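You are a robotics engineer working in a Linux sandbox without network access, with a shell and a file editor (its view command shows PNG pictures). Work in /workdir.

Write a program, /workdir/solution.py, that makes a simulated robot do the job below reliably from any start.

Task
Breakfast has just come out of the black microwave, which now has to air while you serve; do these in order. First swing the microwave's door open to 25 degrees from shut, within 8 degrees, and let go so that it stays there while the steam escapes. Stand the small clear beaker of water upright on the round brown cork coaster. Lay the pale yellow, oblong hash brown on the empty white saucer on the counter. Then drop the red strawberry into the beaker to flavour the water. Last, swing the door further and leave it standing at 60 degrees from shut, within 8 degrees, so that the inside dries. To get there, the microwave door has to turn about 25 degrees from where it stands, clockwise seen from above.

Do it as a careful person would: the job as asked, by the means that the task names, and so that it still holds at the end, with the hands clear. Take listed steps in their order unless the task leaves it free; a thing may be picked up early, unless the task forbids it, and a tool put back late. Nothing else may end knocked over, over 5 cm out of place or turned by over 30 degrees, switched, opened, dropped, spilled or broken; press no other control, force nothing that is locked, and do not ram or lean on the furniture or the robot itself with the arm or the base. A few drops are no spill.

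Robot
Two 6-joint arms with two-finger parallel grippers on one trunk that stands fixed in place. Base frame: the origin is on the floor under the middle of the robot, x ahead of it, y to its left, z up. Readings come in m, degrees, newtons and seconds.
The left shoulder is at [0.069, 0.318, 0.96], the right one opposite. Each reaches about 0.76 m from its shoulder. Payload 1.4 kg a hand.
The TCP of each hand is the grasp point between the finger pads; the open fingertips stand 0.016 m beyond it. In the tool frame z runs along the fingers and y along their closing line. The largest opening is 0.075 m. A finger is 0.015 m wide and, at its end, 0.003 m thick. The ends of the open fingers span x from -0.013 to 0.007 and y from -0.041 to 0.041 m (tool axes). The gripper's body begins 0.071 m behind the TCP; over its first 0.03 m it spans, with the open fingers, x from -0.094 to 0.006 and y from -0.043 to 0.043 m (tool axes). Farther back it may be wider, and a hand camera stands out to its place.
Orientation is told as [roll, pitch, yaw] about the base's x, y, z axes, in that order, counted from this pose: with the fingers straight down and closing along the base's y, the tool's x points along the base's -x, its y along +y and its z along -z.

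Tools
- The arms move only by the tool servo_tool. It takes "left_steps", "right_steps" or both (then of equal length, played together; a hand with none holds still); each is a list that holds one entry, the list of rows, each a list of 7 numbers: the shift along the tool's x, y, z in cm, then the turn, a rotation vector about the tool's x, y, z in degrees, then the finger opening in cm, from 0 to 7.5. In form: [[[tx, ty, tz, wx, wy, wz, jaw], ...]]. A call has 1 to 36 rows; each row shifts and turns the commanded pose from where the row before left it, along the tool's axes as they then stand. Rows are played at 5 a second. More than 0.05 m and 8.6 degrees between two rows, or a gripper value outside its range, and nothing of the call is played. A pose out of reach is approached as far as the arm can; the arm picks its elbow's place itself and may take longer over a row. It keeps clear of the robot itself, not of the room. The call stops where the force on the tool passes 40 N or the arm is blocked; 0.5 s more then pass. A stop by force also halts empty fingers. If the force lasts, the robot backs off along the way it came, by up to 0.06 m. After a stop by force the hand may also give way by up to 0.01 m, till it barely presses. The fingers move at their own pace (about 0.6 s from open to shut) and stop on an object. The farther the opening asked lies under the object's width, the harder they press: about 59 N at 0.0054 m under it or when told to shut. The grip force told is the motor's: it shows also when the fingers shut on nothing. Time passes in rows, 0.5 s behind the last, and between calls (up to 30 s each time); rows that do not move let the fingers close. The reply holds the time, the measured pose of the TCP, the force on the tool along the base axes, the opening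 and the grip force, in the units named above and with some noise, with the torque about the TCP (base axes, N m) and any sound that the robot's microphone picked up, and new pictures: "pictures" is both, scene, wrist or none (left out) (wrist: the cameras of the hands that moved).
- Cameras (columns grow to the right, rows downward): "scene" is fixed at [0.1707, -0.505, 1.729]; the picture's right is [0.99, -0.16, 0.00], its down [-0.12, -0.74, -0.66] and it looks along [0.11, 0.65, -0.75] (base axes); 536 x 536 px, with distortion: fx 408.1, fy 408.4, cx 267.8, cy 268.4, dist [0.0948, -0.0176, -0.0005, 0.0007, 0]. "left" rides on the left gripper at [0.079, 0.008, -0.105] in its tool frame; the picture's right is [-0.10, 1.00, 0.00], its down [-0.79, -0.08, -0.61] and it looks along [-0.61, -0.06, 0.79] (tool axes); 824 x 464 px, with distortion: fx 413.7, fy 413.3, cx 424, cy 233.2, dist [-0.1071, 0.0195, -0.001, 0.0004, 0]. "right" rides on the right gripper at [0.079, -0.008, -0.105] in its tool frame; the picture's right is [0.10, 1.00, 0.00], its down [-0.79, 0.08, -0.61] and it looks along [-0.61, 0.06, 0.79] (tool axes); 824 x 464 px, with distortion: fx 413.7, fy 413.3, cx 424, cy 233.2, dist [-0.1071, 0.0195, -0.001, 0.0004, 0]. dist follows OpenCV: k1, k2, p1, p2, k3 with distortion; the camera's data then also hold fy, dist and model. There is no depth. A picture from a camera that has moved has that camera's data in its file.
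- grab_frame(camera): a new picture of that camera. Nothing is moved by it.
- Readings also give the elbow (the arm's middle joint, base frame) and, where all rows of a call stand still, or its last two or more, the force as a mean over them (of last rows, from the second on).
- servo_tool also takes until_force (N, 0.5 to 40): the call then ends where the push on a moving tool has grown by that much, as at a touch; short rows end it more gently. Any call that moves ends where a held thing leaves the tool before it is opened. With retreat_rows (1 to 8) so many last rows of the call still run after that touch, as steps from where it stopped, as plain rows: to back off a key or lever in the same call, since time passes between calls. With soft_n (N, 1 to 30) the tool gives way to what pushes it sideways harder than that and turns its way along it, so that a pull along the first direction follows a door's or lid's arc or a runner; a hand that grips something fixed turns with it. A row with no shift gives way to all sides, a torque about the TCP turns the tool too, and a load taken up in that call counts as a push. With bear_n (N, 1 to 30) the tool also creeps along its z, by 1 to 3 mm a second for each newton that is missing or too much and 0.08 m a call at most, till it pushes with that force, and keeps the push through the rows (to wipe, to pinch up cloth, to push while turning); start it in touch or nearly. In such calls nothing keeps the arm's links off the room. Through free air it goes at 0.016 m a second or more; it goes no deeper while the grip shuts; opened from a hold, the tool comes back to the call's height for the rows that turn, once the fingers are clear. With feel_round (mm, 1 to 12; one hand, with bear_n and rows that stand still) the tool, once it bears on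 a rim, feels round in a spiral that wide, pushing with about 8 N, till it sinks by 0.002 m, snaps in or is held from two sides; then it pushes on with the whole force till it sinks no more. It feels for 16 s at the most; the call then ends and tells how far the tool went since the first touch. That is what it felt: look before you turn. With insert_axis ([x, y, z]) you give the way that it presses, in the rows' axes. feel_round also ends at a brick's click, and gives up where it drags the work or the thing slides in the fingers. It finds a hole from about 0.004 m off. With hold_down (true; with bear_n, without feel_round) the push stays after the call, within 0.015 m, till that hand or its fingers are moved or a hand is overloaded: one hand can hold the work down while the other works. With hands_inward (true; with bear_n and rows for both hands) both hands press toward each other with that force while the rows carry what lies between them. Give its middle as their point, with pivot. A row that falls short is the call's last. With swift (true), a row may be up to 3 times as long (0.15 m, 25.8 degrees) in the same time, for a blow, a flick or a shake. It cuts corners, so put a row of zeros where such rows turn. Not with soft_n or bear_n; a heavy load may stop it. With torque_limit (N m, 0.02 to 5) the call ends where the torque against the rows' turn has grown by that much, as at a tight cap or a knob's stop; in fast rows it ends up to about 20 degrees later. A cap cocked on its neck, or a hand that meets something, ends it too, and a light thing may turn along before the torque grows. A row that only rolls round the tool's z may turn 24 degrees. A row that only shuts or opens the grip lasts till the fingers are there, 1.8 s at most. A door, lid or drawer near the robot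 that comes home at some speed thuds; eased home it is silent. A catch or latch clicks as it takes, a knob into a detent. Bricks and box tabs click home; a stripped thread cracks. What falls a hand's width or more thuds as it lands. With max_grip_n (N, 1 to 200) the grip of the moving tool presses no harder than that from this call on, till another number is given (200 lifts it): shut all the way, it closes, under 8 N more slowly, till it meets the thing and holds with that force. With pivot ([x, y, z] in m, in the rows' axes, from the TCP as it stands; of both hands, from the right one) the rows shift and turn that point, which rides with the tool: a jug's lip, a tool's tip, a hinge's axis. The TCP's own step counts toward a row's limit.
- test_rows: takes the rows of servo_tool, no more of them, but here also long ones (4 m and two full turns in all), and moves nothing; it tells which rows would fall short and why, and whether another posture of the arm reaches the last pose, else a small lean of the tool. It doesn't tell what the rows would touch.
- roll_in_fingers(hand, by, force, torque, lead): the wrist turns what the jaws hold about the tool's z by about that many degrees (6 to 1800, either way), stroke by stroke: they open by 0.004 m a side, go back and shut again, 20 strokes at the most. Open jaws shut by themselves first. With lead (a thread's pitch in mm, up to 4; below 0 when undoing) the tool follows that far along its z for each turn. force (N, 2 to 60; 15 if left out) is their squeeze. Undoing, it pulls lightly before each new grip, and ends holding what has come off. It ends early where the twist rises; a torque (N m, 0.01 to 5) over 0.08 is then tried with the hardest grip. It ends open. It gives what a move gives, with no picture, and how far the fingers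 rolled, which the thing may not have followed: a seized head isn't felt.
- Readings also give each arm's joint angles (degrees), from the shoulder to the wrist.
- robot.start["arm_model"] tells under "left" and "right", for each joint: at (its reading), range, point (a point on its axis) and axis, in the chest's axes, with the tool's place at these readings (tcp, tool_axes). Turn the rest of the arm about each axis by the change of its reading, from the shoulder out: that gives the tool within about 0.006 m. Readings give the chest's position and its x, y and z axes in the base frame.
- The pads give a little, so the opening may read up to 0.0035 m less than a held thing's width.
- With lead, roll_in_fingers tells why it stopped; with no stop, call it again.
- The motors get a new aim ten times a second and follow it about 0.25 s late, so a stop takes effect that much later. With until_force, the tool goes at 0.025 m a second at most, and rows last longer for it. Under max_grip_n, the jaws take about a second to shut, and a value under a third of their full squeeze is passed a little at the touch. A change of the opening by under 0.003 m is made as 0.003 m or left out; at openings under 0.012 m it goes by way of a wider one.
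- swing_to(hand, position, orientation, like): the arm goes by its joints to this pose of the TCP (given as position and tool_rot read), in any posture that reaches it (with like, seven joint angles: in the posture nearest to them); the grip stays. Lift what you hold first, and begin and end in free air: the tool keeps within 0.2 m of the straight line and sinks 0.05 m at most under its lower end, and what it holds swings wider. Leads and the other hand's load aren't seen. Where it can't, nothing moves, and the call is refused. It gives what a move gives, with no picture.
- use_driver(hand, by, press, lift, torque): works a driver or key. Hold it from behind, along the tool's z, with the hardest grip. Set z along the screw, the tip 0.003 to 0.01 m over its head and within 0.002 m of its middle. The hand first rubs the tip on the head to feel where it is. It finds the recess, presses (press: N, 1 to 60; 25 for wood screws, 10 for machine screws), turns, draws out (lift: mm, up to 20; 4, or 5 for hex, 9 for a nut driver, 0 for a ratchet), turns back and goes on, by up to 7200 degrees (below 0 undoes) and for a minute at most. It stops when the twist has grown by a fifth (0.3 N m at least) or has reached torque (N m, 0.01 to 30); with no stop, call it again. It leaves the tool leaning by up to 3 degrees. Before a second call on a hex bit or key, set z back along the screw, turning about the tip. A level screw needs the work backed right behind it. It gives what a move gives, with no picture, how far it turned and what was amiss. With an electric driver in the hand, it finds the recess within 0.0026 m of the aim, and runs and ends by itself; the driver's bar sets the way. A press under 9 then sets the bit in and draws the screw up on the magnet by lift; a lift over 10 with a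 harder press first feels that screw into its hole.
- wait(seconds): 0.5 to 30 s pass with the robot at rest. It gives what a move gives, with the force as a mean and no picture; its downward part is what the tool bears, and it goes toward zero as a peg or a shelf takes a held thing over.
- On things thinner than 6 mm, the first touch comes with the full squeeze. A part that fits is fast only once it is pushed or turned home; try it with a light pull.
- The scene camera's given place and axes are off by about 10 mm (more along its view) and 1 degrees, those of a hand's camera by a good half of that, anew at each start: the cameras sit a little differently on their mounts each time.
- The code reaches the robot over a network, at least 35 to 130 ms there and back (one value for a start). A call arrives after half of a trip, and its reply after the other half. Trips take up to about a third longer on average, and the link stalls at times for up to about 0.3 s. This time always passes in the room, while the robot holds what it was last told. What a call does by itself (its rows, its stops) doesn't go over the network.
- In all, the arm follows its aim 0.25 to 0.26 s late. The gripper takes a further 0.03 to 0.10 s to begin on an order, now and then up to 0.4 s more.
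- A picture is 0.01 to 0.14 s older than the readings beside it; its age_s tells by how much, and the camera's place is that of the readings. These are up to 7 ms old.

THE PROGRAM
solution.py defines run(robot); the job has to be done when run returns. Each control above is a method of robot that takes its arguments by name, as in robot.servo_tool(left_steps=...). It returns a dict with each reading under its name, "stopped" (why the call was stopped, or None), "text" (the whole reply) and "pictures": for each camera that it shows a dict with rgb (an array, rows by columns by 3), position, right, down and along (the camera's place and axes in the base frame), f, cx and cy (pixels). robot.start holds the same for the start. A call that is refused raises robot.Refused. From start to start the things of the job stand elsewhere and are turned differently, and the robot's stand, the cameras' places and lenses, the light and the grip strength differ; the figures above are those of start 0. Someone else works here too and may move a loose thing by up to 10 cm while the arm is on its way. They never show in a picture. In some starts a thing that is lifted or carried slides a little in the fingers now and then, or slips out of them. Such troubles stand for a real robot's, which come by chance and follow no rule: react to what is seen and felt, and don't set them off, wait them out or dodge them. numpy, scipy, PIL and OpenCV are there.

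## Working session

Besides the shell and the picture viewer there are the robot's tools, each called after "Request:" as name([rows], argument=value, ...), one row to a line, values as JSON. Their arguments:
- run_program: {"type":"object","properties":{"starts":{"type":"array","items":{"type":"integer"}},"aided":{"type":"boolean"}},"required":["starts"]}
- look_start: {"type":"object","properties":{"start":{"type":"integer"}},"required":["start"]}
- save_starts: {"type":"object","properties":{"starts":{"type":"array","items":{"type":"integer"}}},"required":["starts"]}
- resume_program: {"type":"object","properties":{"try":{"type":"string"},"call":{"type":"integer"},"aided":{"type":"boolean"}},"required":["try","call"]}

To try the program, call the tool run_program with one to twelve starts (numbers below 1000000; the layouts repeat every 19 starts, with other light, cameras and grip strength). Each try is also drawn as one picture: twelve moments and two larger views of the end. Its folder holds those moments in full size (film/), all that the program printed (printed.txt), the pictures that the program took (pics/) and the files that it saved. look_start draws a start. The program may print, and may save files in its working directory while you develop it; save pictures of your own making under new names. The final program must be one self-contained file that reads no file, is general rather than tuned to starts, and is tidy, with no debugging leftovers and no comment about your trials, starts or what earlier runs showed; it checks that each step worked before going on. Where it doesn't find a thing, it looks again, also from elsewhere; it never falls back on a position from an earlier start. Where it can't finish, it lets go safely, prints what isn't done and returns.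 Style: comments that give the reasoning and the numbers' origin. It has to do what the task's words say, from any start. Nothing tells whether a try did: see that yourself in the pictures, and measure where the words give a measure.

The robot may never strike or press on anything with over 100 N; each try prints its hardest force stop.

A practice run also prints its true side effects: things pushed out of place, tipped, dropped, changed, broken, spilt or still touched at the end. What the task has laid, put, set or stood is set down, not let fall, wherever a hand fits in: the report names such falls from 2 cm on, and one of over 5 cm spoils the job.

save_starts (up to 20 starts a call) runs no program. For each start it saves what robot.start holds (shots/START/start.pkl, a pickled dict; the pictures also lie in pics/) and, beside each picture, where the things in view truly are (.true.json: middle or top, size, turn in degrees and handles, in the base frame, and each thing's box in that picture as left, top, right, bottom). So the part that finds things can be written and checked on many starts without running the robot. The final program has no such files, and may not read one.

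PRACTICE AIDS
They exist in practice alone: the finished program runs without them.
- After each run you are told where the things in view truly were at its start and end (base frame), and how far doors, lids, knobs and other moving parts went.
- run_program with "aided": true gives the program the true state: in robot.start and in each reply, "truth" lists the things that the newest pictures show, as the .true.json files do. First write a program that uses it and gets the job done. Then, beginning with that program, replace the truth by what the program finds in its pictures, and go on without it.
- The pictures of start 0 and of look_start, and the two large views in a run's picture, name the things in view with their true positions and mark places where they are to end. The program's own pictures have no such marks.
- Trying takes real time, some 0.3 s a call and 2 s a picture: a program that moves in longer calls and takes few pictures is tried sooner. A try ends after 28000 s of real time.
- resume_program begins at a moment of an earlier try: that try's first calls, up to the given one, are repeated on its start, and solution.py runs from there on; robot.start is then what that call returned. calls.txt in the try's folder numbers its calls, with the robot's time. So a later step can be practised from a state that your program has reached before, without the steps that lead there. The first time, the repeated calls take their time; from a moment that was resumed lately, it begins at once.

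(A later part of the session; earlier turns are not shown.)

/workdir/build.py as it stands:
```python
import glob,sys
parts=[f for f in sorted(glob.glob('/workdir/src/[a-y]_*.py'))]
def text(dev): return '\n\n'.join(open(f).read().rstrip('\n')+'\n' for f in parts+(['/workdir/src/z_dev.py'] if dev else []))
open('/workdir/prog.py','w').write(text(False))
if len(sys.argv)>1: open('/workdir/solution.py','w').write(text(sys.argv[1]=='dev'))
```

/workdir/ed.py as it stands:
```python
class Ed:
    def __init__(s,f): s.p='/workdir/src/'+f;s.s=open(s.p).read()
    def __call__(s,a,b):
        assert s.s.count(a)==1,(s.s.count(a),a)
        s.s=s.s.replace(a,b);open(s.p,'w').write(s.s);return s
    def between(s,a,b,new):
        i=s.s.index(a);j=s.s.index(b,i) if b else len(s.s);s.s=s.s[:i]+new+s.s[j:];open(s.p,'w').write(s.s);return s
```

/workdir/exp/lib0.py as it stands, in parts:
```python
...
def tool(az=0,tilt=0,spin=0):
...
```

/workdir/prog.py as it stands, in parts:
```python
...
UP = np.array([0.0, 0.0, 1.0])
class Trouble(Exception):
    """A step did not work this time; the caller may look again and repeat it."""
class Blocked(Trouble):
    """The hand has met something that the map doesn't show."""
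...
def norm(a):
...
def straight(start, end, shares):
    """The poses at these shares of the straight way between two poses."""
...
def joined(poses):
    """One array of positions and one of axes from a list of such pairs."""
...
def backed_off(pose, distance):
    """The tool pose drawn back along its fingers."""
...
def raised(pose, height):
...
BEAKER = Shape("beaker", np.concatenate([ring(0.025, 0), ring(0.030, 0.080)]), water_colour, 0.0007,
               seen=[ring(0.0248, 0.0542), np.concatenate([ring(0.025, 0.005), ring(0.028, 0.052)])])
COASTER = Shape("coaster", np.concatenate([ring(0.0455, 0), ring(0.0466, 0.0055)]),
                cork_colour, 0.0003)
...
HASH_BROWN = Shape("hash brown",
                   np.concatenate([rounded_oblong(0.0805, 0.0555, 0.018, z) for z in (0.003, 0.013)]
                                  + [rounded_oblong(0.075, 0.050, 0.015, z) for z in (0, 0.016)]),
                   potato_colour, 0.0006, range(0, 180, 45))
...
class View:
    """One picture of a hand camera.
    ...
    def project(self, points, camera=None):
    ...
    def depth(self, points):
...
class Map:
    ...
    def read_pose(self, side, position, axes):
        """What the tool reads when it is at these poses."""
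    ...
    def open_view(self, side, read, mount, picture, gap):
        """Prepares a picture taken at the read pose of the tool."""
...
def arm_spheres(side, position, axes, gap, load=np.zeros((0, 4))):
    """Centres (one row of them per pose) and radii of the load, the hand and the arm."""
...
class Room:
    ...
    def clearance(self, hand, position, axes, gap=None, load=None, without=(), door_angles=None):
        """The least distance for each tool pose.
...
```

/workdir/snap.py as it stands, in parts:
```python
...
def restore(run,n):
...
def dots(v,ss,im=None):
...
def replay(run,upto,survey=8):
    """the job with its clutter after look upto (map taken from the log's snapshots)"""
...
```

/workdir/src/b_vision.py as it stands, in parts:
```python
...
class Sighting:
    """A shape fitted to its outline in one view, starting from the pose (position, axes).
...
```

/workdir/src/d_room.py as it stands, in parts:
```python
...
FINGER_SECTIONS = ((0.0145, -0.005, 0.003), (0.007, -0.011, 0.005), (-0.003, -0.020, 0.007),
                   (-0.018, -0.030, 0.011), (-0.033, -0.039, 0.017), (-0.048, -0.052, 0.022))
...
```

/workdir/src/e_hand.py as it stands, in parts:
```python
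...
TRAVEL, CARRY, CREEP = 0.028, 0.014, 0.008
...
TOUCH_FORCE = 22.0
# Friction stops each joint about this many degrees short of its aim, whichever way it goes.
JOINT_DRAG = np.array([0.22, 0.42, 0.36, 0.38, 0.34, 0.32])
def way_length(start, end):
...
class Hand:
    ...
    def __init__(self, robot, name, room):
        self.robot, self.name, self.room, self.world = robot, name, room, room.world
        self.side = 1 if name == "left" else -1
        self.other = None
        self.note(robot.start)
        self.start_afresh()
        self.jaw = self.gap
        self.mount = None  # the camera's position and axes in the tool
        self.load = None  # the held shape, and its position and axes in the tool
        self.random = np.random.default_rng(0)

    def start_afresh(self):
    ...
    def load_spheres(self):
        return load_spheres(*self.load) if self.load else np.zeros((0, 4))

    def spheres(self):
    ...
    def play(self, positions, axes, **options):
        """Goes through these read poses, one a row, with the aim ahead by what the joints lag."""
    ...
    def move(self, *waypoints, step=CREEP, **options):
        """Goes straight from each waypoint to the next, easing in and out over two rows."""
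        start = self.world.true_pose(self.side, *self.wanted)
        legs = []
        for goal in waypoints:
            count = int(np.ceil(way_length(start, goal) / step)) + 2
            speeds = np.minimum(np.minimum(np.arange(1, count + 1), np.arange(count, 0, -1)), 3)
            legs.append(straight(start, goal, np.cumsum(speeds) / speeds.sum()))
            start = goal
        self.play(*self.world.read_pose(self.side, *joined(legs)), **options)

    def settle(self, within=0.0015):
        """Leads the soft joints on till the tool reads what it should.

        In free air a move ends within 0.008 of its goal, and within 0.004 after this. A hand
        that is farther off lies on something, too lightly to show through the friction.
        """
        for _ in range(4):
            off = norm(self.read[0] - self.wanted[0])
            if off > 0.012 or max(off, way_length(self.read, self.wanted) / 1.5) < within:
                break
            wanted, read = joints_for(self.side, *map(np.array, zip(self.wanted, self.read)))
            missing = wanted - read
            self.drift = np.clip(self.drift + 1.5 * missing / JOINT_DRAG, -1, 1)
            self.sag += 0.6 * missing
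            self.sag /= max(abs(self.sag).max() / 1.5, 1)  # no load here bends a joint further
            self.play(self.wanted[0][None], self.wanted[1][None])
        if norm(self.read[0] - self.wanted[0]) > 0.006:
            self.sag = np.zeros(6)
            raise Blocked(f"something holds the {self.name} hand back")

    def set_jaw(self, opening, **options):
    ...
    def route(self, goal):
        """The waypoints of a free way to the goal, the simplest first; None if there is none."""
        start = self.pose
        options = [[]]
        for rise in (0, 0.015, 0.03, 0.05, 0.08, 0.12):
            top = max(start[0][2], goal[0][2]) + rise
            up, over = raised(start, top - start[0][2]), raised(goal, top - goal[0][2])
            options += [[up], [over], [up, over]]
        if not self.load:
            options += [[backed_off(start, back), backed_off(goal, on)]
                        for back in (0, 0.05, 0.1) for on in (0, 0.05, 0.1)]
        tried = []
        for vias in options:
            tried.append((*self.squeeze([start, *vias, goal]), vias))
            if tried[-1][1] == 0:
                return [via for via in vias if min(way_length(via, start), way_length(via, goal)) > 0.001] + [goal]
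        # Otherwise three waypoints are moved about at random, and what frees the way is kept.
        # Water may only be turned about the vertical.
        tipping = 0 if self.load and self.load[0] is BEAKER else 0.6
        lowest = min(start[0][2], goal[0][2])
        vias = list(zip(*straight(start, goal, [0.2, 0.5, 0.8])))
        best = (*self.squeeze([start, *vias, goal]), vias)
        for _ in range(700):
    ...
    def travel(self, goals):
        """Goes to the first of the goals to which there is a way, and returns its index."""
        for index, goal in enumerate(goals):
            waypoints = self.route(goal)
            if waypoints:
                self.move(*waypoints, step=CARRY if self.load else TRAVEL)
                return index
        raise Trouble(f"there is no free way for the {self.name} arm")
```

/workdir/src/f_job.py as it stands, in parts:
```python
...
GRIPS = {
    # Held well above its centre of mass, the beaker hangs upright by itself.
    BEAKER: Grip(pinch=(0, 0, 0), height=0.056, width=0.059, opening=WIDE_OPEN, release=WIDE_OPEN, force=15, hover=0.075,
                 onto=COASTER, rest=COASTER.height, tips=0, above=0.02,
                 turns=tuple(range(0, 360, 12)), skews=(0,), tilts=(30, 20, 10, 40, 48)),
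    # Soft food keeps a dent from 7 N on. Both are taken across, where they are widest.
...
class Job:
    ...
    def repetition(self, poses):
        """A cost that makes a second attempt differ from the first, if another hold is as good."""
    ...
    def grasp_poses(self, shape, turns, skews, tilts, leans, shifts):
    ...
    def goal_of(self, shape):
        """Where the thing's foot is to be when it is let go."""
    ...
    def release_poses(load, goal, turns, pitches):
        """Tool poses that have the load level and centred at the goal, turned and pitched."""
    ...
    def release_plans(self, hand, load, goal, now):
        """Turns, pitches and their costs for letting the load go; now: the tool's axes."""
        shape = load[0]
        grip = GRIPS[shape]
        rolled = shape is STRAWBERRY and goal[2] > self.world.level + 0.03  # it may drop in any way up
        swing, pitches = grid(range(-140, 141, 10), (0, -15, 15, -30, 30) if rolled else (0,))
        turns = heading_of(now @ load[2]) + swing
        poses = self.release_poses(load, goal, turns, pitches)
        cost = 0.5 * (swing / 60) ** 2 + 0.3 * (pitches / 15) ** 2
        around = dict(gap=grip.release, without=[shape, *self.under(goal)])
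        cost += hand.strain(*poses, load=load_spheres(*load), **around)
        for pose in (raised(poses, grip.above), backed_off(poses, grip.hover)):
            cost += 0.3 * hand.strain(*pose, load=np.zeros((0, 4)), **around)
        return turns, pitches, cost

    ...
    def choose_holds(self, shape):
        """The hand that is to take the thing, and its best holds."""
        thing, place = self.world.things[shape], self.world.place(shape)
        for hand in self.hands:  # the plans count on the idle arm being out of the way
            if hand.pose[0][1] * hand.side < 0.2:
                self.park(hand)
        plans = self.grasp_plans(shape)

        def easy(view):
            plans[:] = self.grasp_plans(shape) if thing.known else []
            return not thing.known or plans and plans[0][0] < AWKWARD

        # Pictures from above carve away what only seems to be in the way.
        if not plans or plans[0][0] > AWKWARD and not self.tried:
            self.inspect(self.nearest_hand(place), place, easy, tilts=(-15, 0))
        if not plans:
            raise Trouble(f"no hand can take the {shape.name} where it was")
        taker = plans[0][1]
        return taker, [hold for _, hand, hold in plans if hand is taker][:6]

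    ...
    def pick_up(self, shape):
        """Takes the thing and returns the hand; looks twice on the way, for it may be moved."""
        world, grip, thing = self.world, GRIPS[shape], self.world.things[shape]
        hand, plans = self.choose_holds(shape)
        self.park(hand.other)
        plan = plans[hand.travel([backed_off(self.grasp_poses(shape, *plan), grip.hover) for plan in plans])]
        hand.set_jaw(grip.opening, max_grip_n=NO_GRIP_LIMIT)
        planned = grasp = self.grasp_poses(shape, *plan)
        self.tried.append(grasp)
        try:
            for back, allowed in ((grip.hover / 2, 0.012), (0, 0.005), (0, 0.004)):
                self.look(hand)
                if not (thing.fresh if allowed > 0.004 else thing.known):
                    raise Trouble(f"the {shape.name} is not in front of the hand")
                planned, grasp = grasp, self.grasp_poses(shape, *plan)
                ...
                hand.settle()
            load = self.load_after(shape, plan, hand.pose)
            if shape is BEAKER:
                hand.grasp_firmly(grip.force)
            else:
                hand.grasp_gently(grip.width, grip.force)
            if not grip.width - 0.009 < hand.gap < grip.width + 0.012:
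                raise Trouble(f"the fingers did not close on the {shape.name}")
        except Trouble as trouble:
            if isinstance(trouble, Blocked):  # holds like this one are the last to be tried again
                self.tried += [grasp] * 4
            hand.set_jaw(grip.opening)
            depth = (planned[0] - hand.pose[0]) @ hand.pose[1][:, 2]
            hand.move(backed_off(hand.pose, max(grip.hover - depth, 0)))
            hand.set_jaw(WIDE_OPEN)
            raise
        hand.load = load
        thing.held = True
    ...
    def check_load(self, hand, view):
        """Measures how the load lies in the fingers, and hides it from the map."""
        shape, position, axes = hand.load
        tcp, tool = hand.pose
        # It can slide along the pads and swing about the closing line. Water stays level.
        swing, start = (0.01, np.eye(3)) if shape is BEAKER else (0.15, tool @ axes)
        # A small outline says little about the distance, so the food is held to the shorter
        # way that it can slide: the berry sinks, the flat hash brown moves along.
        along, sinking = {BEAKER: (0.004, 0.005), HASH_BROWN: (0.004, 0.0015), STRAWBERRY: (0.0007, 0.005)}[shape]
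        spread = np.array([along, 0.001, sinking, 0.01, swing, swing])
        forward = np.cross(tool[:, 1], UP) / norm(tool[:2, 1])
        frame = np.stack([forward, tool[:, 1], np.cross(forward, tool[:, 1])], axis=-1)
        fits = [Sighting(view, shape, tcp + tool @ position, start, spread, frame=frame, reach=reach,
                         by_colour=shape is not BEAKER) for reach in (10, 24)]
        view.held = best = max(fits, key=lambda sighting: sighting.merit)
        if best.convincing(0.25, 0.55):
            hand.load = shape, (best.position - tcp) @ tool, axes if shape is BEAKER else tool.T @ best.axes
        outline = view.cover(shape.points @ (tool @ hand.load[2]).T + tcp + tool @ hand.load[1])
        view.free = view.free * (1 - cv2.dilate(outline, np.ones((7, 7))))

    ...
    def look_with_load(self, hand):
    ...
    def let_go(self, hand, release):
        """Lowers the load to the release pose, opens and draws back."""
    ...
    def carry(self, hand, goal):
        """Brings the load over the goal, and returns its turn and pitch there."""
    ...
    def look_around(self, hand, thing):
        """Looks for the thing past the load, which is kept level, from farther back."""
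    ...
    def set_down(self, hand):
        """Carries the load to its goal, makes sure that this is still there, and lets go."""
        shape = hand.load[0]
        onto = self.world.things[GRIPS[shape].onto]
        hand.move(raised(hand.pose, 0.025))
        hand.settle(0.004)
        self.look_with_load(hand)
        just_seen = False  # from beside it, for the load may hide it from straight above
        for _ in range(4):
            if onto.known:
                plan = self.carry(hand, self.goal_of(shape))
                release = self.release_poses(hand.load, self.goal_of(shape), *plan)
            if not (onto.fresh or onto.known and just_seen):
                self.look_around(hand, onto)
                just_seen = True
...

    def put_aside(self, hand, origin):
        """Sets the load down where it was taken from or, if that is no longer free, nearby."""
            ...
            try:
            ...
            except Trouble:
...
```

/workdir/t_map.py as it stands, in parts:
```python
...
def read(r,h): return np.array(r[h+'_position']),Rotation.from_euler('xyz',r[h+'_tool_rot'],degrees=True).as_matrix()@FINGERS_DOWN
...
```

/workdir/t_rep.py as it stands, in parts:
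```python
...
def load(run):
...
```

Request:
run_program(starts=[6], aided=true)

```text
start 6: the program ran to its end; ended at 84 s after 42 calls; force stops 0; side effects: none; picture: runs/020_start6/film.png
truly, at the start (base frame, m): microwave door middle [0.493, 0.626, 1.006], turned to 0.0 degrees (shut 0.0, open 100.0); water beaker middle [0.465, -0.097, 0.89], turned -16.0 degrees; cork coaster middle [0.419, 0.064, 0.853], turned -53.0 degrees; hash brown middle [0.534, 0.091, 0.858], turned 81.0 degrees; side saucer middle [0.399, 0.257, 0.863], turned -129.0 degrees; strawberry middle [0.546, -0.034, 0.865], turned 123.0 degrees; microwave start button middle [0.477, 0.355, 0.901], slid to -0.0 (shut 0.0, open 0.002); microwave stop button middle [0.477, 0.399, 0.901], slid to -0.0 (shut 0.0, open 0.002); microwave time dial middle [0.468, 0.377, 1.012], turned to 0.0 degrees (shut 0.0, open 330.0); funnel middle [0.668, -0.273, 0.97], turned -90.0 degrees; stone coaster middle [0.624, 0.067, 0.888], turned -90.0 degrees; stone coaster middle [0.624, 0.067, 0.877], turned -90.0 degrees; stone coaster middle [0.624, 0.065, 0.91], turned -90.0 degrees; stone coaster middle [0.625, 0.065, 0.899], turned -90.0 degrees; stone coaster middle [0.625, 0.064, 0.866], turned -90.0 degrees; stone coaster middle [0.627, 0.064, 0.855], turned -90.0 degrees
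truly, at the end (base frame, m): microwave door middle [0.493, 0.626, 1.006], turned to 0.0 degrees (shut 0.0, open 100.0); water beaker middle [0.465, -0.097, 0.89], turned -16.0 degrees; cork coaster middle [0.419, 0.064, 0.853], turned -53.0 degrees; hash brown middle [0.534, 0.091, 0.858], turned 81.0 degrees; side saucer middle [0.399, 0.257, 0.863], turned -129.0 degrees; strawberry middle [0.546, -0.034, 0.865], turned 123.0 degrees; stone coaster middle [0.624, 0.065, 0.91], turned -90.0 degrees; stone coaster middle [0.625, 0.065, 0.899], turned -90.0 degrees; stone coaster middle [0.624, 0.067, 0.888], turned -90.0 degrees; stone coaster middle [0.624, 0.067, 0.877], turned -90.0 degrees; stone coaster middle [0.625, 0.064, 0.866], turned -90.0 degrees; stone coaster middle [0.627, 0.064, 0.855], turned -90.0 degrees; microwave start button middle [0.477, 0.355, 0.901], slid to -0.0 (shut 0.0, open 0.002); microwave time dial middle [0.468, 0.377, 1.012], turned to 0.0 degrees (shut 0.0, open 330.0); microwave stop button middle [0.477, 0.399, 0.901], slid to -0.0 (shut 0.0, open 0.002); saucer middle [0.685, 0.22, 0.863], turned -80.0 degrees
truly, parts that move: microwave door turns from 0 (shut) to 100 (open) degrees: 0 at the start, 0 to 0 on the way, 0 at the end; microwave start button slides from 0 (shut) to 2 (open) mm: -0 at the start, -0 to -0 on the way, -0 at the end; microwave stop button slides from 0 (shut) to 2 (open) mm: -0 at the start, -0 to -0 on the way, -0 at the end; microwave time dial turns from 0 (shut) to 330 (open) degrees: 0 at the start, 0 to 0 on the way, 0 at the end
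80 10 there is no free way for the left arm
```

```bash
cd /workdir && cat > t_hand.py <<'E'
from snap import *
out=pickle.load(open('runs/020_start6/hand.pkl','rb'));ims=[]
for hd,tl,rgb,pic,cam,pose,gap in out:
    pic=dict(pic,rgb=rgb);v=View(pic,.075);v.camera=cam
    im=(255*(rgb/255.)**.45).astype('uint8');im=cv2.resize(im,None,fx=2,fy=2,interpolation=cv2.INTER_CUBIC)
    C,r=arm_spheres(1,pose[0][None],pose[1][None],gap);C=C[0]
    m=np.zeros(im.shape[:2],'uint8')
    for c,rr in zip(C,r):
        d=v.depth(c[None])[0]
        if d>.05 and rr<.05:
            p=v.project(c[None])[0]*2
            if abs(p).max()<4000: cv2.circle(m,tuple(p.astype(int)),max(int(2*410*rr/d),1),1,-1)
    cv2.drawContours(im,cv2.findContours(m,cv2.RETR_LIST,cv2.CHAIN_APPROX_SIMPLE)[0],-1,(0,255,0),1)
    p=(v.project((pose[0]+pose[1]@[-.044,0,-.06])[None])[0]*2).astype(int)
    im=np.pad(im,((300,300),(300,300),(0,0)))[p[1]+70:p[1]+530,p[0]+70:p[0]+530].copy()
    cv2.putText(im,'%d %d d%.2f'%(hd,tl,v.depth(pose[0][None])[0]),(5,25),0,.7,(255,255,0),2);ims.append(im[::-1,::-1] if 0 else im)
cv2.imwrite('v/a.png',np.vstack([np.hstack(ims[:3]),np.hstack(ims[3:6])])[...,::-1])
E
python t_hand.py
```

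```text
(no output)
```

View /workdir/v/a.png

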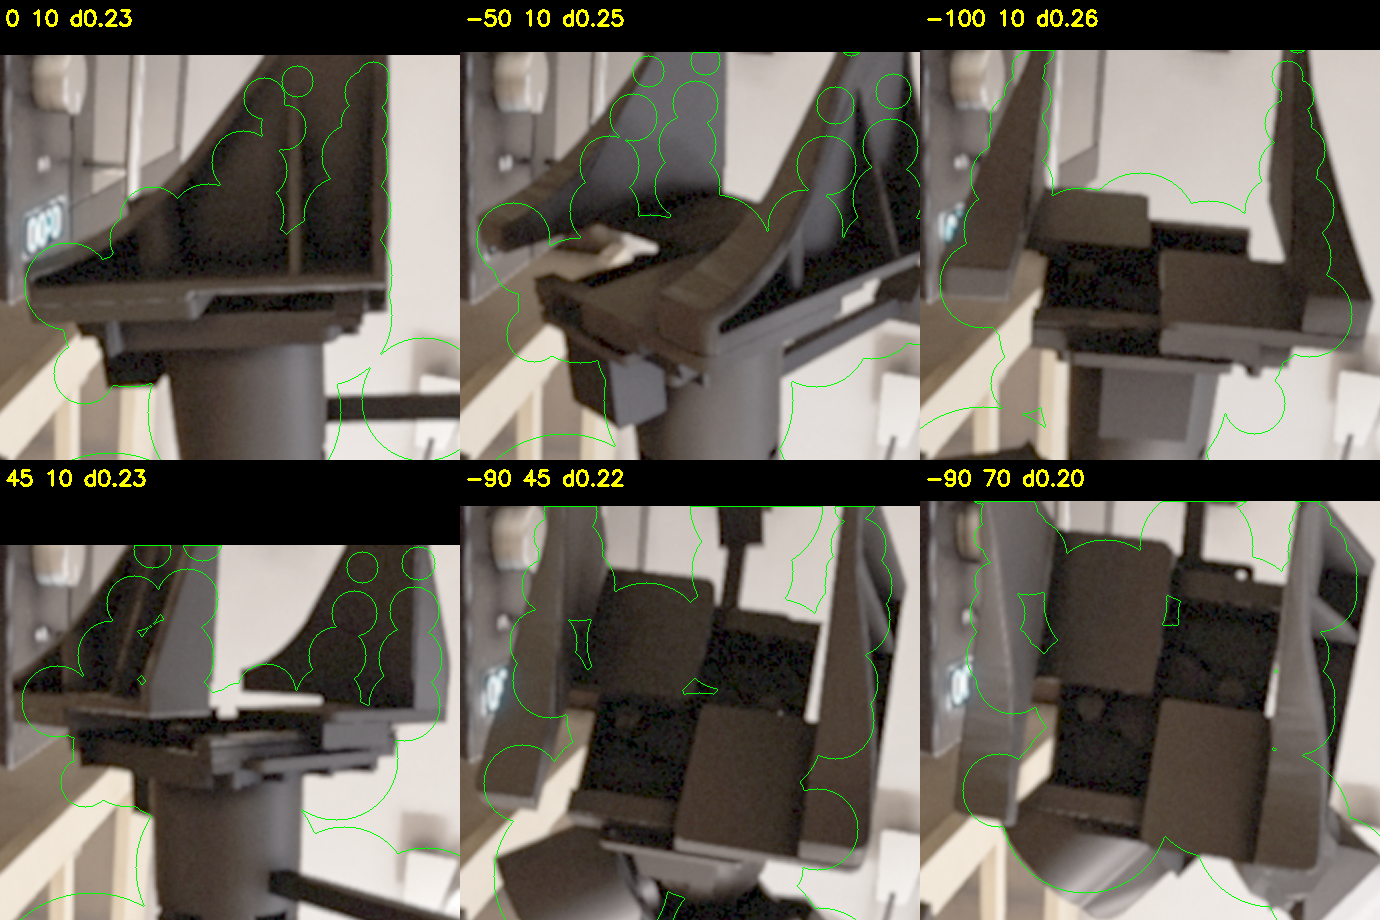

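```bash
cd /workdir && cat > tmp_a.py <<'E'
from snap import *
out=pickle.load(open('runs/020_start6/hand.pkl','rb'));ims=[]
SEC=((.016,-.005,.003),(.007,-.011,.005),(-.003,-.019,.007),(-.018,-.032,.011),(-.033,-.047,.015),(-.048,-.067,.019),(-.063,-.094,.023),(-.071,-.094,.023))
for hd,tl,rgb,pic,cam,pose,gap in [out[i] for i in (0,1,2,4)]:
    pic=dict(pic,rgb=rgb);v=View(pic,.075);v.camera=cam
    im=(255*(rgb/255.)**.4).astype('uint8');im=cv2.resize(im,None,fx=2.4,fy=2.4,interpolation=cv2.INTER_CUBIC)
    for s in (1,-1):
        for e in range(4):
            P=np.array([[(.007,far)[e%2],s*(gap/2+th*(e//2)),z] for z,far,th in SEC])
            cv2.polylines(im,[(v.project(P@pose[1].T+pose[0])*2.4*16).astype('int32')],False,[(0,255,0),(255,0,255)][e//2],1,cv2.LINE_AA,4)
    p=(v.project((pose[0]+pose[1]@[-.044,0,-.06])[None])[0]*2.4).astype(int)
    ims.append(np.pad(im,((300,300),(300,300),(0,0)))[p[1]+90:p[1]+430,p[0]+0:p[0]+600].copy())
cv2.imwrite('v/a.png',np.vstack([np.hstack(ims[:2]),np.hstack(ims[2:])])[...,::-1])
E
python tmp_a.py
```

```text
(no output)
```

View /workdir/v/a.png

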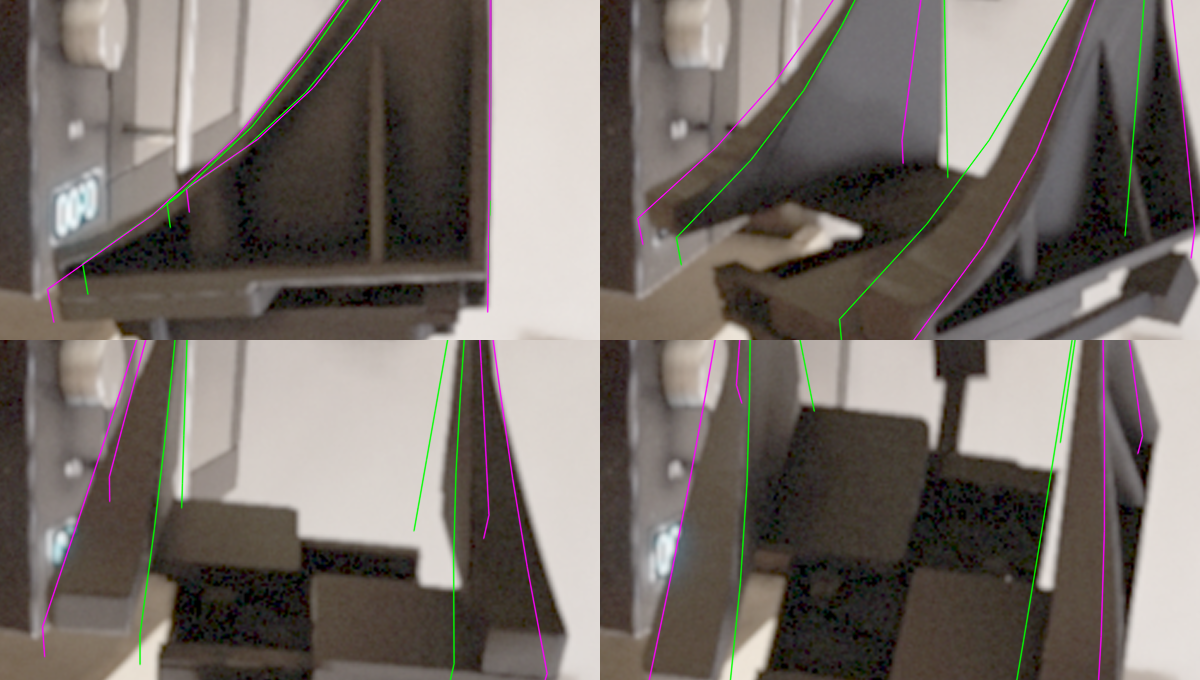

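```bash
cd /workdir && cat > tmp_a.py <<'E'
from ed import Ed
e=Ed('d_room.py')
e.between('''FINGER_SECTIONS = ''','''BODY_SPHERES''','''FINGER_SECTIONS = ((0.0145, -0.005, 0.003), (0.007, -0.011, 0.005), (-0.003, -0.019, 0.007),
                   (-0.012, -0.026, 0.009), (-0.021, -0.035, 0.012), (-0.031, -0.045, 0.016),
                   (-0.042, -0.059, 0.020), (-0.053, -0.077, 0.023))
FINGER_SPHERES = np.array([[x, thick / 2, z, thick / 2] for z, far, thick in FINGER_SECTIONS
                           for x in (0.007 - thick / 2, far + thick / 2)]
                          + [[x, 0.013, -0.064, 0.013] for x in (-0.035, -0.083)]  # its base
                          + [[x, 0.021, -0.062, 0.006] for x in (0.002, -0.089)])  # and outer corners
''')
e('''                        + [[-0.088, y, z, 0.01] for y in (-0.037, 0.037) for z in (-0.069, -0.095)]
''','')
e('BEAKER_MARGIN = 0.008','BEAKER_MARGIN = 0.01')
E
python tmp_a.py; python build.py; sed -n '/^class Sighting/,/def convincing/p' src/b_vision.py | head -60; grep -n "def convincing" -A14 src/b_vision.py; cat > tmp_a.py <<'E'
from snap import *
ims=[]
for n in (14,15,16,17):
    job,h,shot,T=restore('019_start12',n);w=job.world;v=w.open_view(h.side,shot[0],h.mount,shot[1],shot[2])
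    if n==14: L0=h.load
    shape,position,axes=L0;tcp,tool=h.pose;b=np.array(T['water beaker']['centre']);print(n,'gap',shot[2],'true sink',round((tcp+tool@position)[2]+.04-b[2],4),T['water beaker'].get('tilt'))
    forward=np.cross(tool[:,1],UP)/norm(tool[:2,1]);frame=np.stack([forward,tool[:,1],np.cross(forward,tool[:,1])],-1);fits=[]
    for sink in (0,.008,.016,.024):
      for reach in (10,24):
        s=Sighting(v,shape,tcp+tool@position-sink*UP,np.eye(3),np.array([.004,.001,.005,.01,.01,.01]),frame=frame,reach=reach,by_colour=False);fits.append(s)
        print('  ',sink,reach,'merit %.2f v%.2f s%.2f f%.1f'%(s.merit,s.visible,s.support,s.filled),((b-.04*UP-s.position)*1000).round())
    ims.append(cv2.resize(dots(v,[max(fits,key=lambda s:s.merit)])[:,150:700],None,fx=.7,fy=.7))
cv2.imwrite('v/a.png',np.hstack(ims)[...,::-1])
E
python tmp_a.py
```

```text
class Sighting:
    """A shape fitted to its outline in one view, starting from the pose (position, axes).

    spread says how far it may be shifted and turned (rad) from there, along and about the
    base axes or those of frame. hidden masks the pixels that other things cover. Deep shade
    changes the colours, so without by_colour any sharp edge counts.
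    """
    SAMPLES = 64

    def __init__(self, view, shape, position, axes, spread, hidden=0, frame=np.eye(3),
                 reach=12, by_colour=True):
        self.view, self.shape, self.by_colour = view, shape, by_colour
        self.position, self.axes = position, axes
        self.free = view.free * (1 - hidden)
        self.visible = self.support = self.filled = self.merit = 0.0
        self.local = np.zeros((0, 3))
        middle = shape.seen.mean(axis=0)
        if view.depth(position + axes @ middle) < 0.04:
            return
        change = np.zeros(6)

        def pose(change):
            step = change * spread
            turned = turn(frame @ step[3:]) @ axes
            return position + frame @ step[:3] + (axes - turned) @ middle, turned

        def misfit(change):
            off = self.residuals(*pose(change)) / self.tolerance
            return np.concatenate([np.sign(off) * np.sqrt(np.log1p(off ** 2)), change])  # Cauchy's loss

        for search in (reach, reach * 2 // 3, 5, 4):
            if not self.find_edges(search):
                return
            change = least_squares(misfit, change, max_nfev=12).x
            self.position, self.axes = pose(change)
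        off = abs(self.residuals(self.position, self.axes)) / self.tolerance
        self.merit = np.exp(-off ** 2).sum() / self.SAMPLES
        good = off < 2
        self.local, self.edges, self.normals = self.local[good], self.edges[good], self.normals[good]
        self.support = good.sum() / (self.visible * self.SAMPLES)
        inside = view.cover(shape.seen @ self.axes.T + self.position) * self.free
        self.filled = (view.score(shape) * inside).sum() / max(inside.sum(), 1)

    def residuals(self, position, axes, camera=None):
        """Pixels from the model's outline to the edges found, along the outline's normals."""
        pixels = self.view.project(self.local @ axes.T + position, camera)
        off = dot(pixels - self.edges, self.normals)
        # How thick the bar looks depends on what it mirrors, so only its length tells its distance.
        return off - off.mean() if self.shape is HANDLE else off

    def outline(self, points, count):
        """Evenly spaced points of a part's outline: model points, pixels and outward normals."""
        view = self.view
        corners = view.project(points @ self.axes.T + self.position)
        hull = cv2.convexHull(corners.astype(np.float32), returnPoints=False).ravel()
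        hull = np.append(hull, hull[0])
        sides = np.diff(corners[hull], axis=0)
        # The bar's short ends get a fifth of its points.
        along = np.append(0, np.cumsum(norm(sides) ** (0.7 if self.shape is HANDLE else 1) + 1e-9))
        at = (np.arange(count) + 0.5) / count * along[-1]
355:    def convincing(self, visible, support):
356-        if not self.by_colour:  # edges alone say less, so more of them have to fit
357-            return self.visible >= visible and self.support >= (1 + support) / 2
358-        return self.visible >= visible and self.support >= support and self.filled > 0.4
359-
360-
361-def likely_places(view, shape, level):
362-    """Up to three places on the worktop where a patch has the shape's colour and size."""
363-    step = 0.003
364-    x, y = np.arange(WORKTOP[0] - 0.1, WORKTOP[1] + 0.1, step), \
365-        np.arange(WORKTOP[2] - 0.1, WORKTOP[3] + 0.1, step)
366-    part = shape.parts[0]
367-    height = level + part[part[:, 1] > 0.98 * part[:, 1].max(), 2].mean()  # where it is widest
368-    plane = np.stack(grid(x, y, [height]), axis=-1).reshape(len(x), len(y), 3)
369-    pixels = view.project(plane)
14 gap 0.0547 true sink -0.0022 1
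   0 10 merit 0.69 v0.80 s1.00 f0.7 [-1. -1. -0.]
   0 24 merit 0.69 v0.80 s1.00 f0.7 [-1. -1. -0.]
   0.008 10 merit 0.24 v0.92 s0.37 f0.6 [-4. -4. 15.]
   0.008 24 merit 0.69 v0.80 s1.00 f0.7 [-1. -1. -0.]
   0.016 10 merit 0.25 v1.00 s0.42 f0.5 [-4. -4. 24.]
   0.016 24 merit 0.28 v0.95 s0.52 f0.4 [-4. -3. 28.]
   0.024 10 merit 0.23 v0.92 s0.42 f0.4 [-5. -4. 32.]
   0.024 24 merit 0.24 v0.95 s0.46 f0.4 [-6. -4. 30.]
15 gap 0.0564 true sink 0.0165 8
   0 10 merit 0.41 v0.80 s0.63 f0.6 [  0.   2. -19.]
   0 24 merit 0.41 v0.80 s0.61 f0.6 [ -0.   2. -19.]
   0.008 10 merit 0.38 v0.95 s0.61 f0.8 [-3. -0. -1.]
   0.008 24 merit 0.75 v1.00 s0.98 f0.8 [-5. -3.  4.]
   0.016 10 merit 0.75 v1.00 s0.98 f0.8 [-5. -3.  4.]
   0.016 24 merit 0.75 v1.00 s0.98 f0.8 [-5. -3.  4.]
   0.024 10 merit 0.30 v0.91 s0.50 f0.6 [-2.  2. 12.]
   0.024 24 merit 0.75 v1.00 s0.97 f0.8 [-8. -4.  7.]
16 gap 0.0564 true sink 0.0156 3
   0 10 merit 0.24 v0.84 s0.35 f0.8 [ -6.  -3. -14.]
   0 24 merit 0.48 v0.78 s0.86 f0.8 [ -2.   0. -25.]
   0.008 10 merit 0.26 v0.91 s0.38 f0.9 [-5. -1. -6.]
   0.008 24 merit 0.77 v0.95 s0.95 f0.9 [-5. -1.  1.]
   0.016 10 merit 0.78 v0.95 s0.97 f0.9 [-5. -1.  1.]
   0.016 24 merit 0.79 v0.95 s0.95 f0.9 [-5. -1.  1.]
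   0.024 10 merit 0.79 v0.95 s0.98 f0.9 [-6. -2.  2.]
   0.024 24 merit 0.81 v0.95 s0.97 f0.9 [-5. -1.  1.]
17 gap 0.0561 true sink 0.0062 30
   0 10 merit 0.25 v0.80 s0.41 f1.0 [-16. -12.  -9.]
   0 24 merit 0.30 v0.78 s0.56 f0.9 [-12.  -9. -13.]
   0.008 10 merit 0.18 v0.89 s0.26 f1.0 [-15. -12.  -0.]
   0.008 24 merit 0.60 v0.88 s0.91 f1.0 [-9. -8.  3.]
   0.016 10 merit 0.60 v0.86 s0.89 f1.0 [-8. -7.  2.]
   0.016 24 merit 0.62 v0.83 s0.96 f1.0 [-6. -5.  2.]
   0.024 10 merit 0.23 v0.89 s0.39 f1.0 [-14. -10.  16.]
   0.024 24 merit 0.61 v0.83 s0.94 f1.0 [-7. -6.  2.]
```

View /workdir/v/a.png

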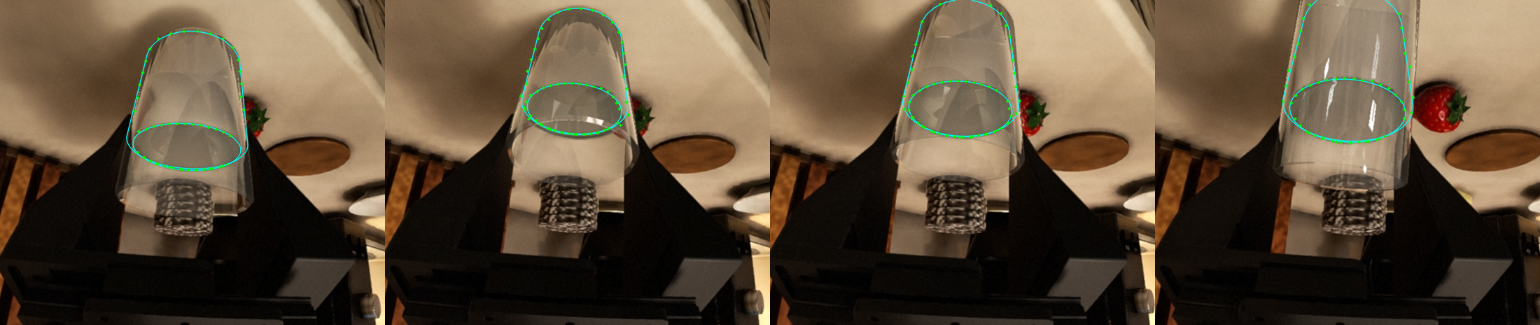

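```bash
cd /workdir && cat > tmp_a.py <<'E'
from ed import Ed
e=Ed('e_hand.py')
e('''        self.play(*self.world.read_pose(self.side, *joined(legs)), **options)
''','''        self.play(*self.world.read_pose(self.side, *joined(legs)), **options)

    def check_arrival(self, allowed):
        """A hand that stays this far off its goal lies on something, too lightly to show
        through the friction. Then it goes back by 0.025 along the way it came."""
        if norm(self.read[0] - self.wanted[0]) > allowed:
            positions, axes = self.trail
            apart = norm(positions - self.pose[0])
            index = max(np.flatnonzero(apart[:np.argmin(apart)] > 0.025), default=0)
            self.wanted, self.sag = self.read, np.zeros(6)
            self.move((positions[index], axes[index]))
            raise Blocked(f"something holds the {self.name} hand back")
''')
e('''        legs = []
        for goal in waypoints:''','''        legs = [straight(start, start, [0])]
        for goal in waypoints:''')
e('''        self.play(*self.world.read_pose(self.side, *joined(legs)), **options)

    def check''','''        self.trail = joined(legs)
        self.play(*self.world.read_pose(self.side, *joined(legs[1:])), **options)

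    def check''')
e('''        """Leads the soft joints on till the tool reads what it should.

        In free air a move ends within 0.008 of its goal, and within 0.004 after this. A hand
        that is farther off lies on something, too lightly to show through the friction.
        """
        for _ in range(4):
            off = norm(self.read[0] - self.wanted[0])
            if off > 0.012 or max(off, way_length(self.read, self.wanted) / 1.5) < within:
                break
''','''        """Leads the soft joints on till the tool reads what it should; for free air only."""
        for _ in range(4):
            self.check_arrival(MOVE_ERROR)
            if max(norm(self.read[0] - self.wanted[0]), way_length(self.read, self.wanted) / 1.5) < within:
                return
''')
e('''        if norm(self.read[0] - self.wanted[0]) > 0.006:
            self.sag = np.zeros(6)
            raise Blocked(f"something holds the {self.name} hand back")
''','''        self.check_arrival(MOVE_ERROR / 2)
''')
e('''                self.move(*waypoints, step=CARRY if self.load else TRAVEL)
''','''                self.move(*waypoints, step=CARRY if self.load else TRAVEL)
                self.check_arrival(MOVE_ERROR)
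''')
e('''# Friction stops each joint''','''MOVE_ERROR = 0.013  # in free air a move ends up to 0.009 off its goal, and 0.004 once settled
# Friction stops each joint''')
e('''        self.random = np.random.default_rng(0)
''','''        self.trail = None  # the poses of the last move
        self.random = np.random.default_rng(0)
''')
e('''        return load_spheres(*self.load) if self.load else np.zeros((0, 4))
''','''        if not self.load:
            return np.zeros((0, 4))
        shape, position, axes = self.load
        # The beaker's foot must not catch on anything if it slides down on the way.
        sunk = position - BEAKER_SLIDE * (shape is BEAKER) * axes[:, 2]
        return np.concatenate([load_spheres(*self.load), load_spheres(shape, sunk, axes)[:12]])
''')
e('''# Friction stops each joint''','''BEAKER_SLIDE = 0.015
# Friction stops each joint''')
e=Ed('f_job.py')
e('rest=COASTER.height, tips=0, above=0.02,','rest=COASTER.height, tips=0, above=0.035,')
e('''        fits = [Sighting(view, shape, tcp + tool @ position, start, spread, frame=frame, reach=reach,
                         by_colour=shape is not BEAKER) for reach in (10, 24)]
''','''        # A fit finds it from about 0.008 off, so some are begun where it would have slid to.
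        slides = ((0, 0, 0), (0.01, 0, 0), (-0.01, 0, 0)) if shape is HASH_BROWN else \\
            ((0, 0, 0), (0, 0, -0.01), (0, 0, -0.02))[:3 if shape is BEAKER else 1]
        fits = [Sighting(view, shape, tcp + tool @ position + frame @ slide, start, spread, frame=frame,
                         reach=reach, by_colour=shape is not BEAKER) for slide in slides for reach in (10, 24)]
        for later in fits[2:]:
            later.merit -= 0.08  # the same outline fitted from another start is no reason to believe in a slide
''')
e.between('''        hand.move(raised(hand.pose, 0.025))
        hand.settle(0.004)''','''    def put_aside''','''        hand.move(raised(hand.pose, max(GRIPS[shape].above, 0.025)))
        hand.settle(0.004)
        self.look_with_load(hand)
        just_seen = False  # from beside it, for the load may hide it from straight above
        for _ in range(5):
            try:
                if onto.known:
                    plan = self.carry(hand, self.goal_of(shape))
                    release = self.release_poses(hand.load, self.goal_of(shape), *plan)
                if not (onto.fresh or onto.known and just_seen):
                    self.look_around(hand, onto)
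                    just_seen = True
                elif norm((release[0] - hand.pose[0])[:2]) < 0.012 and release[0][2] < hand.pose[0][2] - 0.008:
                    return self.let_go(hand, release)
            except Blocked:  # the load may have slid down and touched early
                if not hand.load:
                    return
                self.tried.append(hand.pose)
                self.look_with_load(hand)
        raise Trouble(f"the {onto.name} is not under the hand")

''')
e('''        cost = 0.5 * (swing / 60) ** 2 + 0.3 * (pitches / 15) ** 2
''','''        cost = 0.5 * (swing / 60) ** 2 + 0.3 * (pitches / 15) ** 2 + self.repetition(poses)
''')
e('tilts=(-15, 0))','tilts=(0, 15, 30))')
e('''        plan = plans[hand.travel([backed_off(self.grasp_poses(shape, *plan), grip.hover) for plan in plans])]
''','''        holds = [self.grasp_poses(shape, *plan) for plan in plans]
        try:
            plan = plans[hand.travel([backed_off(hold, grip.hover) for hold in holds])]
        except Trouble:
            self.tried += holds
            raise
''')
e('''        except Trouble as trouble:
            if isinstance(trouble, Blocked):''','''        except Trouble as trouble:
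            if isinstance(trouble, Blocked):''')
E
python tmp_a.py; python build.py; python t_plans.py 010_start16 010_start14 010_start18 010_start5 010_start6 010_start11 010_start15 010_start17 009_start1 009_start12 009_start13 009_start4 009_start8 2>&1 | tail -14; cat > tmp_a.py <<'E'
from snap import *
for run,ns in (('010_start16',(19,20,21)),('019_start1',(17,))):
  for n in ns:
    job,h,v,T=replay(run,n);c=job.room.clutter;w=job.world;p,R=h.pose
    print(n,job.room.clearance(h,p[None],R[None],without=[HASH_BROWN])[0])
E
python tmp_a.py
```

```text
010_start16 hash 6.5l[0,30,-6] 6.5l[0,30,-6] | stra 0.9l[-12,0,0] 0.9l[-12,0,0]
010_start14 hash 2.9l[0,-5,0] 15.0l[8,5,6] | stra 1.5r[-12,30,0] 1.7r[0,20,-10]
010_start18 hash 4.5l[0,-10,0] 12.1l[0,30,-6] | stra 0.5l[0,10,0] 0.5l[0,10,0]
010_start5 hash 2.6l[0,25,0] 2.7l[0,25,0] | stra 6.9l[-36,40,-18] 6.9l[-36,40,-18]
010_start6 hash 10.3l[0,-10,0] 10.8l[0,-10,-6] | stra 2.7r[-24,30,-10] 2.9r[-12,20,-18]
010_start11 hash 2.6l[0,30,0] 4.2l[0,30,6] | stra 1.4l[-12,30,0] 3.0l[-12,40,0]
010_start15 hash 9.8l[0,-10,6] 29.4l[0,-10,-6] | stra 0.9l[0,10,0] 0.9l[0,10,0]
010_start17 hash 2.4l[0,10,-6] 8.0l[0,5,6] | stra 2.4r[-12,20,-10] 3.2r[-12,10,-10]
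009_start1 hash 2.1l[0,15,0] 13.4l[0,38,-6] | stra 4.0r[-24,20,-18] 12.1l[36,30,18]
009_start12 hash 3.3l[0,10,-6] 9.6l[-8,30,-6] | stra 0.8r[0,10,0] 0.8r[0,10,0]
009_start13 hash 7.7l[0,15,-6] 13.7l[-8,25,-6] | stra 0.7l[0,20,0] 0.7l[0,20,0]
009_start4 hash 1.3l[0,0,0] 4.9l[0,0,-6] | stra 1.6r[0,20,-10] 3.2l[0,0,18]
009_start8 hash 1.0l[0,10,0] 5.2l[0,0,6] | stra 0.6l[0,10,0] 0.6l[0,10,0]
19 0.001776599684723287
20 0.0019503845972653998
21 -0.0011085684127957749
17 -0.001972553939713212
```

```bash
cd /workdir && python t_cl.py 019_start14:8 019_start14:19 009_start1:8 010_start15:8 >/dev/null
```

```text
(no output)
```

View /workdir/v/a.png

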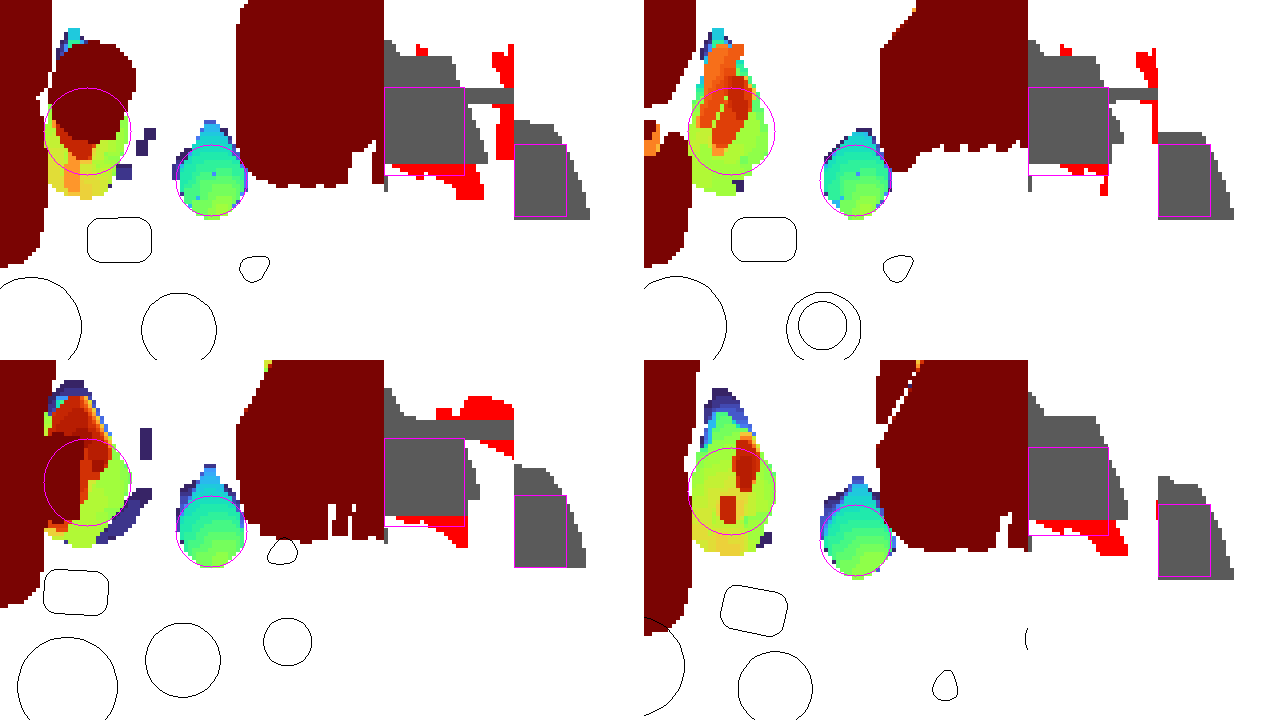

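```bash
cd /workdir && cat > tmp_a.py <<'E'
from ed import Ed
e=Ed('d_room.py')
e('''        # But the black coffee dripper overhangs its foot, by up to half its height or 9 steps.
''','''        # But the black coffee dripper overhangs its foot, by up to 9 steps at its rim, 24 steps up.
''')
e('''            self.solid[..., level] &= aside <= min(level / 2, 9) * self.black[..., level]
''','''            self.solid[..., level] &= aside <= min(level / 2, 9) * (level < 24) * self.black[..., level]
''')
e('''            solid = ndimage.grey_opening(self.solid, (3, 3, 1))
            self.field = (ndimage.distance_transform_edt(~solid) - 0.5) * self.STEP
''','''            # Before a black background an overhang comes out too wide, so it counts as 2 steps less.
            solid = ndimage.grey_opening(self.solid, (3, 3, 1))
            self.field = (np.minimum(ndimage.distance_transform_edt(np.cumprod(solid, axis=2) == 0),
                                     ndimage.distance_transform_edt(~solid) + 2) - 0.5) * self.STEP
''')
e=Ed('f_job.py')
e('AWKWARD = 4  # the cost of a hold that leaves about 0.01 of room, or is at its farthest skew and lean','AWKWARD = 7  # the cost of a hold that leaves only about 0.007 of room')
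E
python tmp_a.py; python build.py dev; python t_plans.py 010_start16 010_start14 010_start18 010_start5 010_start6 010_start11 010_start15 010_start17 009_start1 009_start12 009_start13 009_start4 009_start8 2>&1 | tail -14
```

```text
010_start16 hash 6.5l[0,30,-6] 6.5l[0,30,-6] | stra 0.9l[-12,0,0] 0.9l[-12,0,0]
010_start14 hash 2.9l[0,-5,0] 5.3l[0,15,-6] | stra 1.5r[-12,30,0] 1.5r[-12,30,0]
010_start18 hash 4.5l[0,-10,0] 7.5l[0,-10,-6] | stra 0.5l[0,10,0] 0.5l[0,10,0]
010_start5 hash 2.6l[0,25,0] 2.6l[0,25,0] | stra 6.9l[-36,40,-18] 6.9l[-36,40,-18]
010_start6 hash 10.3l[0,-10,0] 10.3l[0,-10,0] | stra 2.7r[-24,30,-10] 2.7r[-24,30,-10]
010_start11 hash 2.6l[0,30,0] 2.6l[0,30,0] | stra 1.4l[-12,30,0] 1.4l[-12,30,0]
010_start15 hash 9.8l[0,-10,6] 10.1l[0,-10,0] | stra 0.9l[0,10,0] 0.9l[0,10,0]
010_start17 hash 2.4l[0,10,-6] 4.2l[0,10,-6] | stra 2.4r[-12,20,-10] 2.4r[-12,20,-10]
009_start1 hash 2.1l[0,15,0] 3.8l[0,15,0] | stra 4.0r[-24,20,-18] 4.0r[-24,20,-18]
009_start12 hash 3.3l[0,10,-6] 5.0l[0,10,-6] | stra 0.8r[0,10,0] 0.8r[0,10,0]
009_start13 hash 7.7l[0,15,-6] 8.1l[0,15,-6] | stra 0.7l[0,20,0] 0.7l[0,20,0]
009_start4 hash 1.3l[0,0,0] 2.5l[0,0,0] | stra 1.6r[0,20,-10] 1.6r[0,20,-10]
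009_start8 hash 1.0l[0,10,0] 3.5l[0,10,-6] | stra 0.6l[0,10,0] 0.6l[0,10,0]
```

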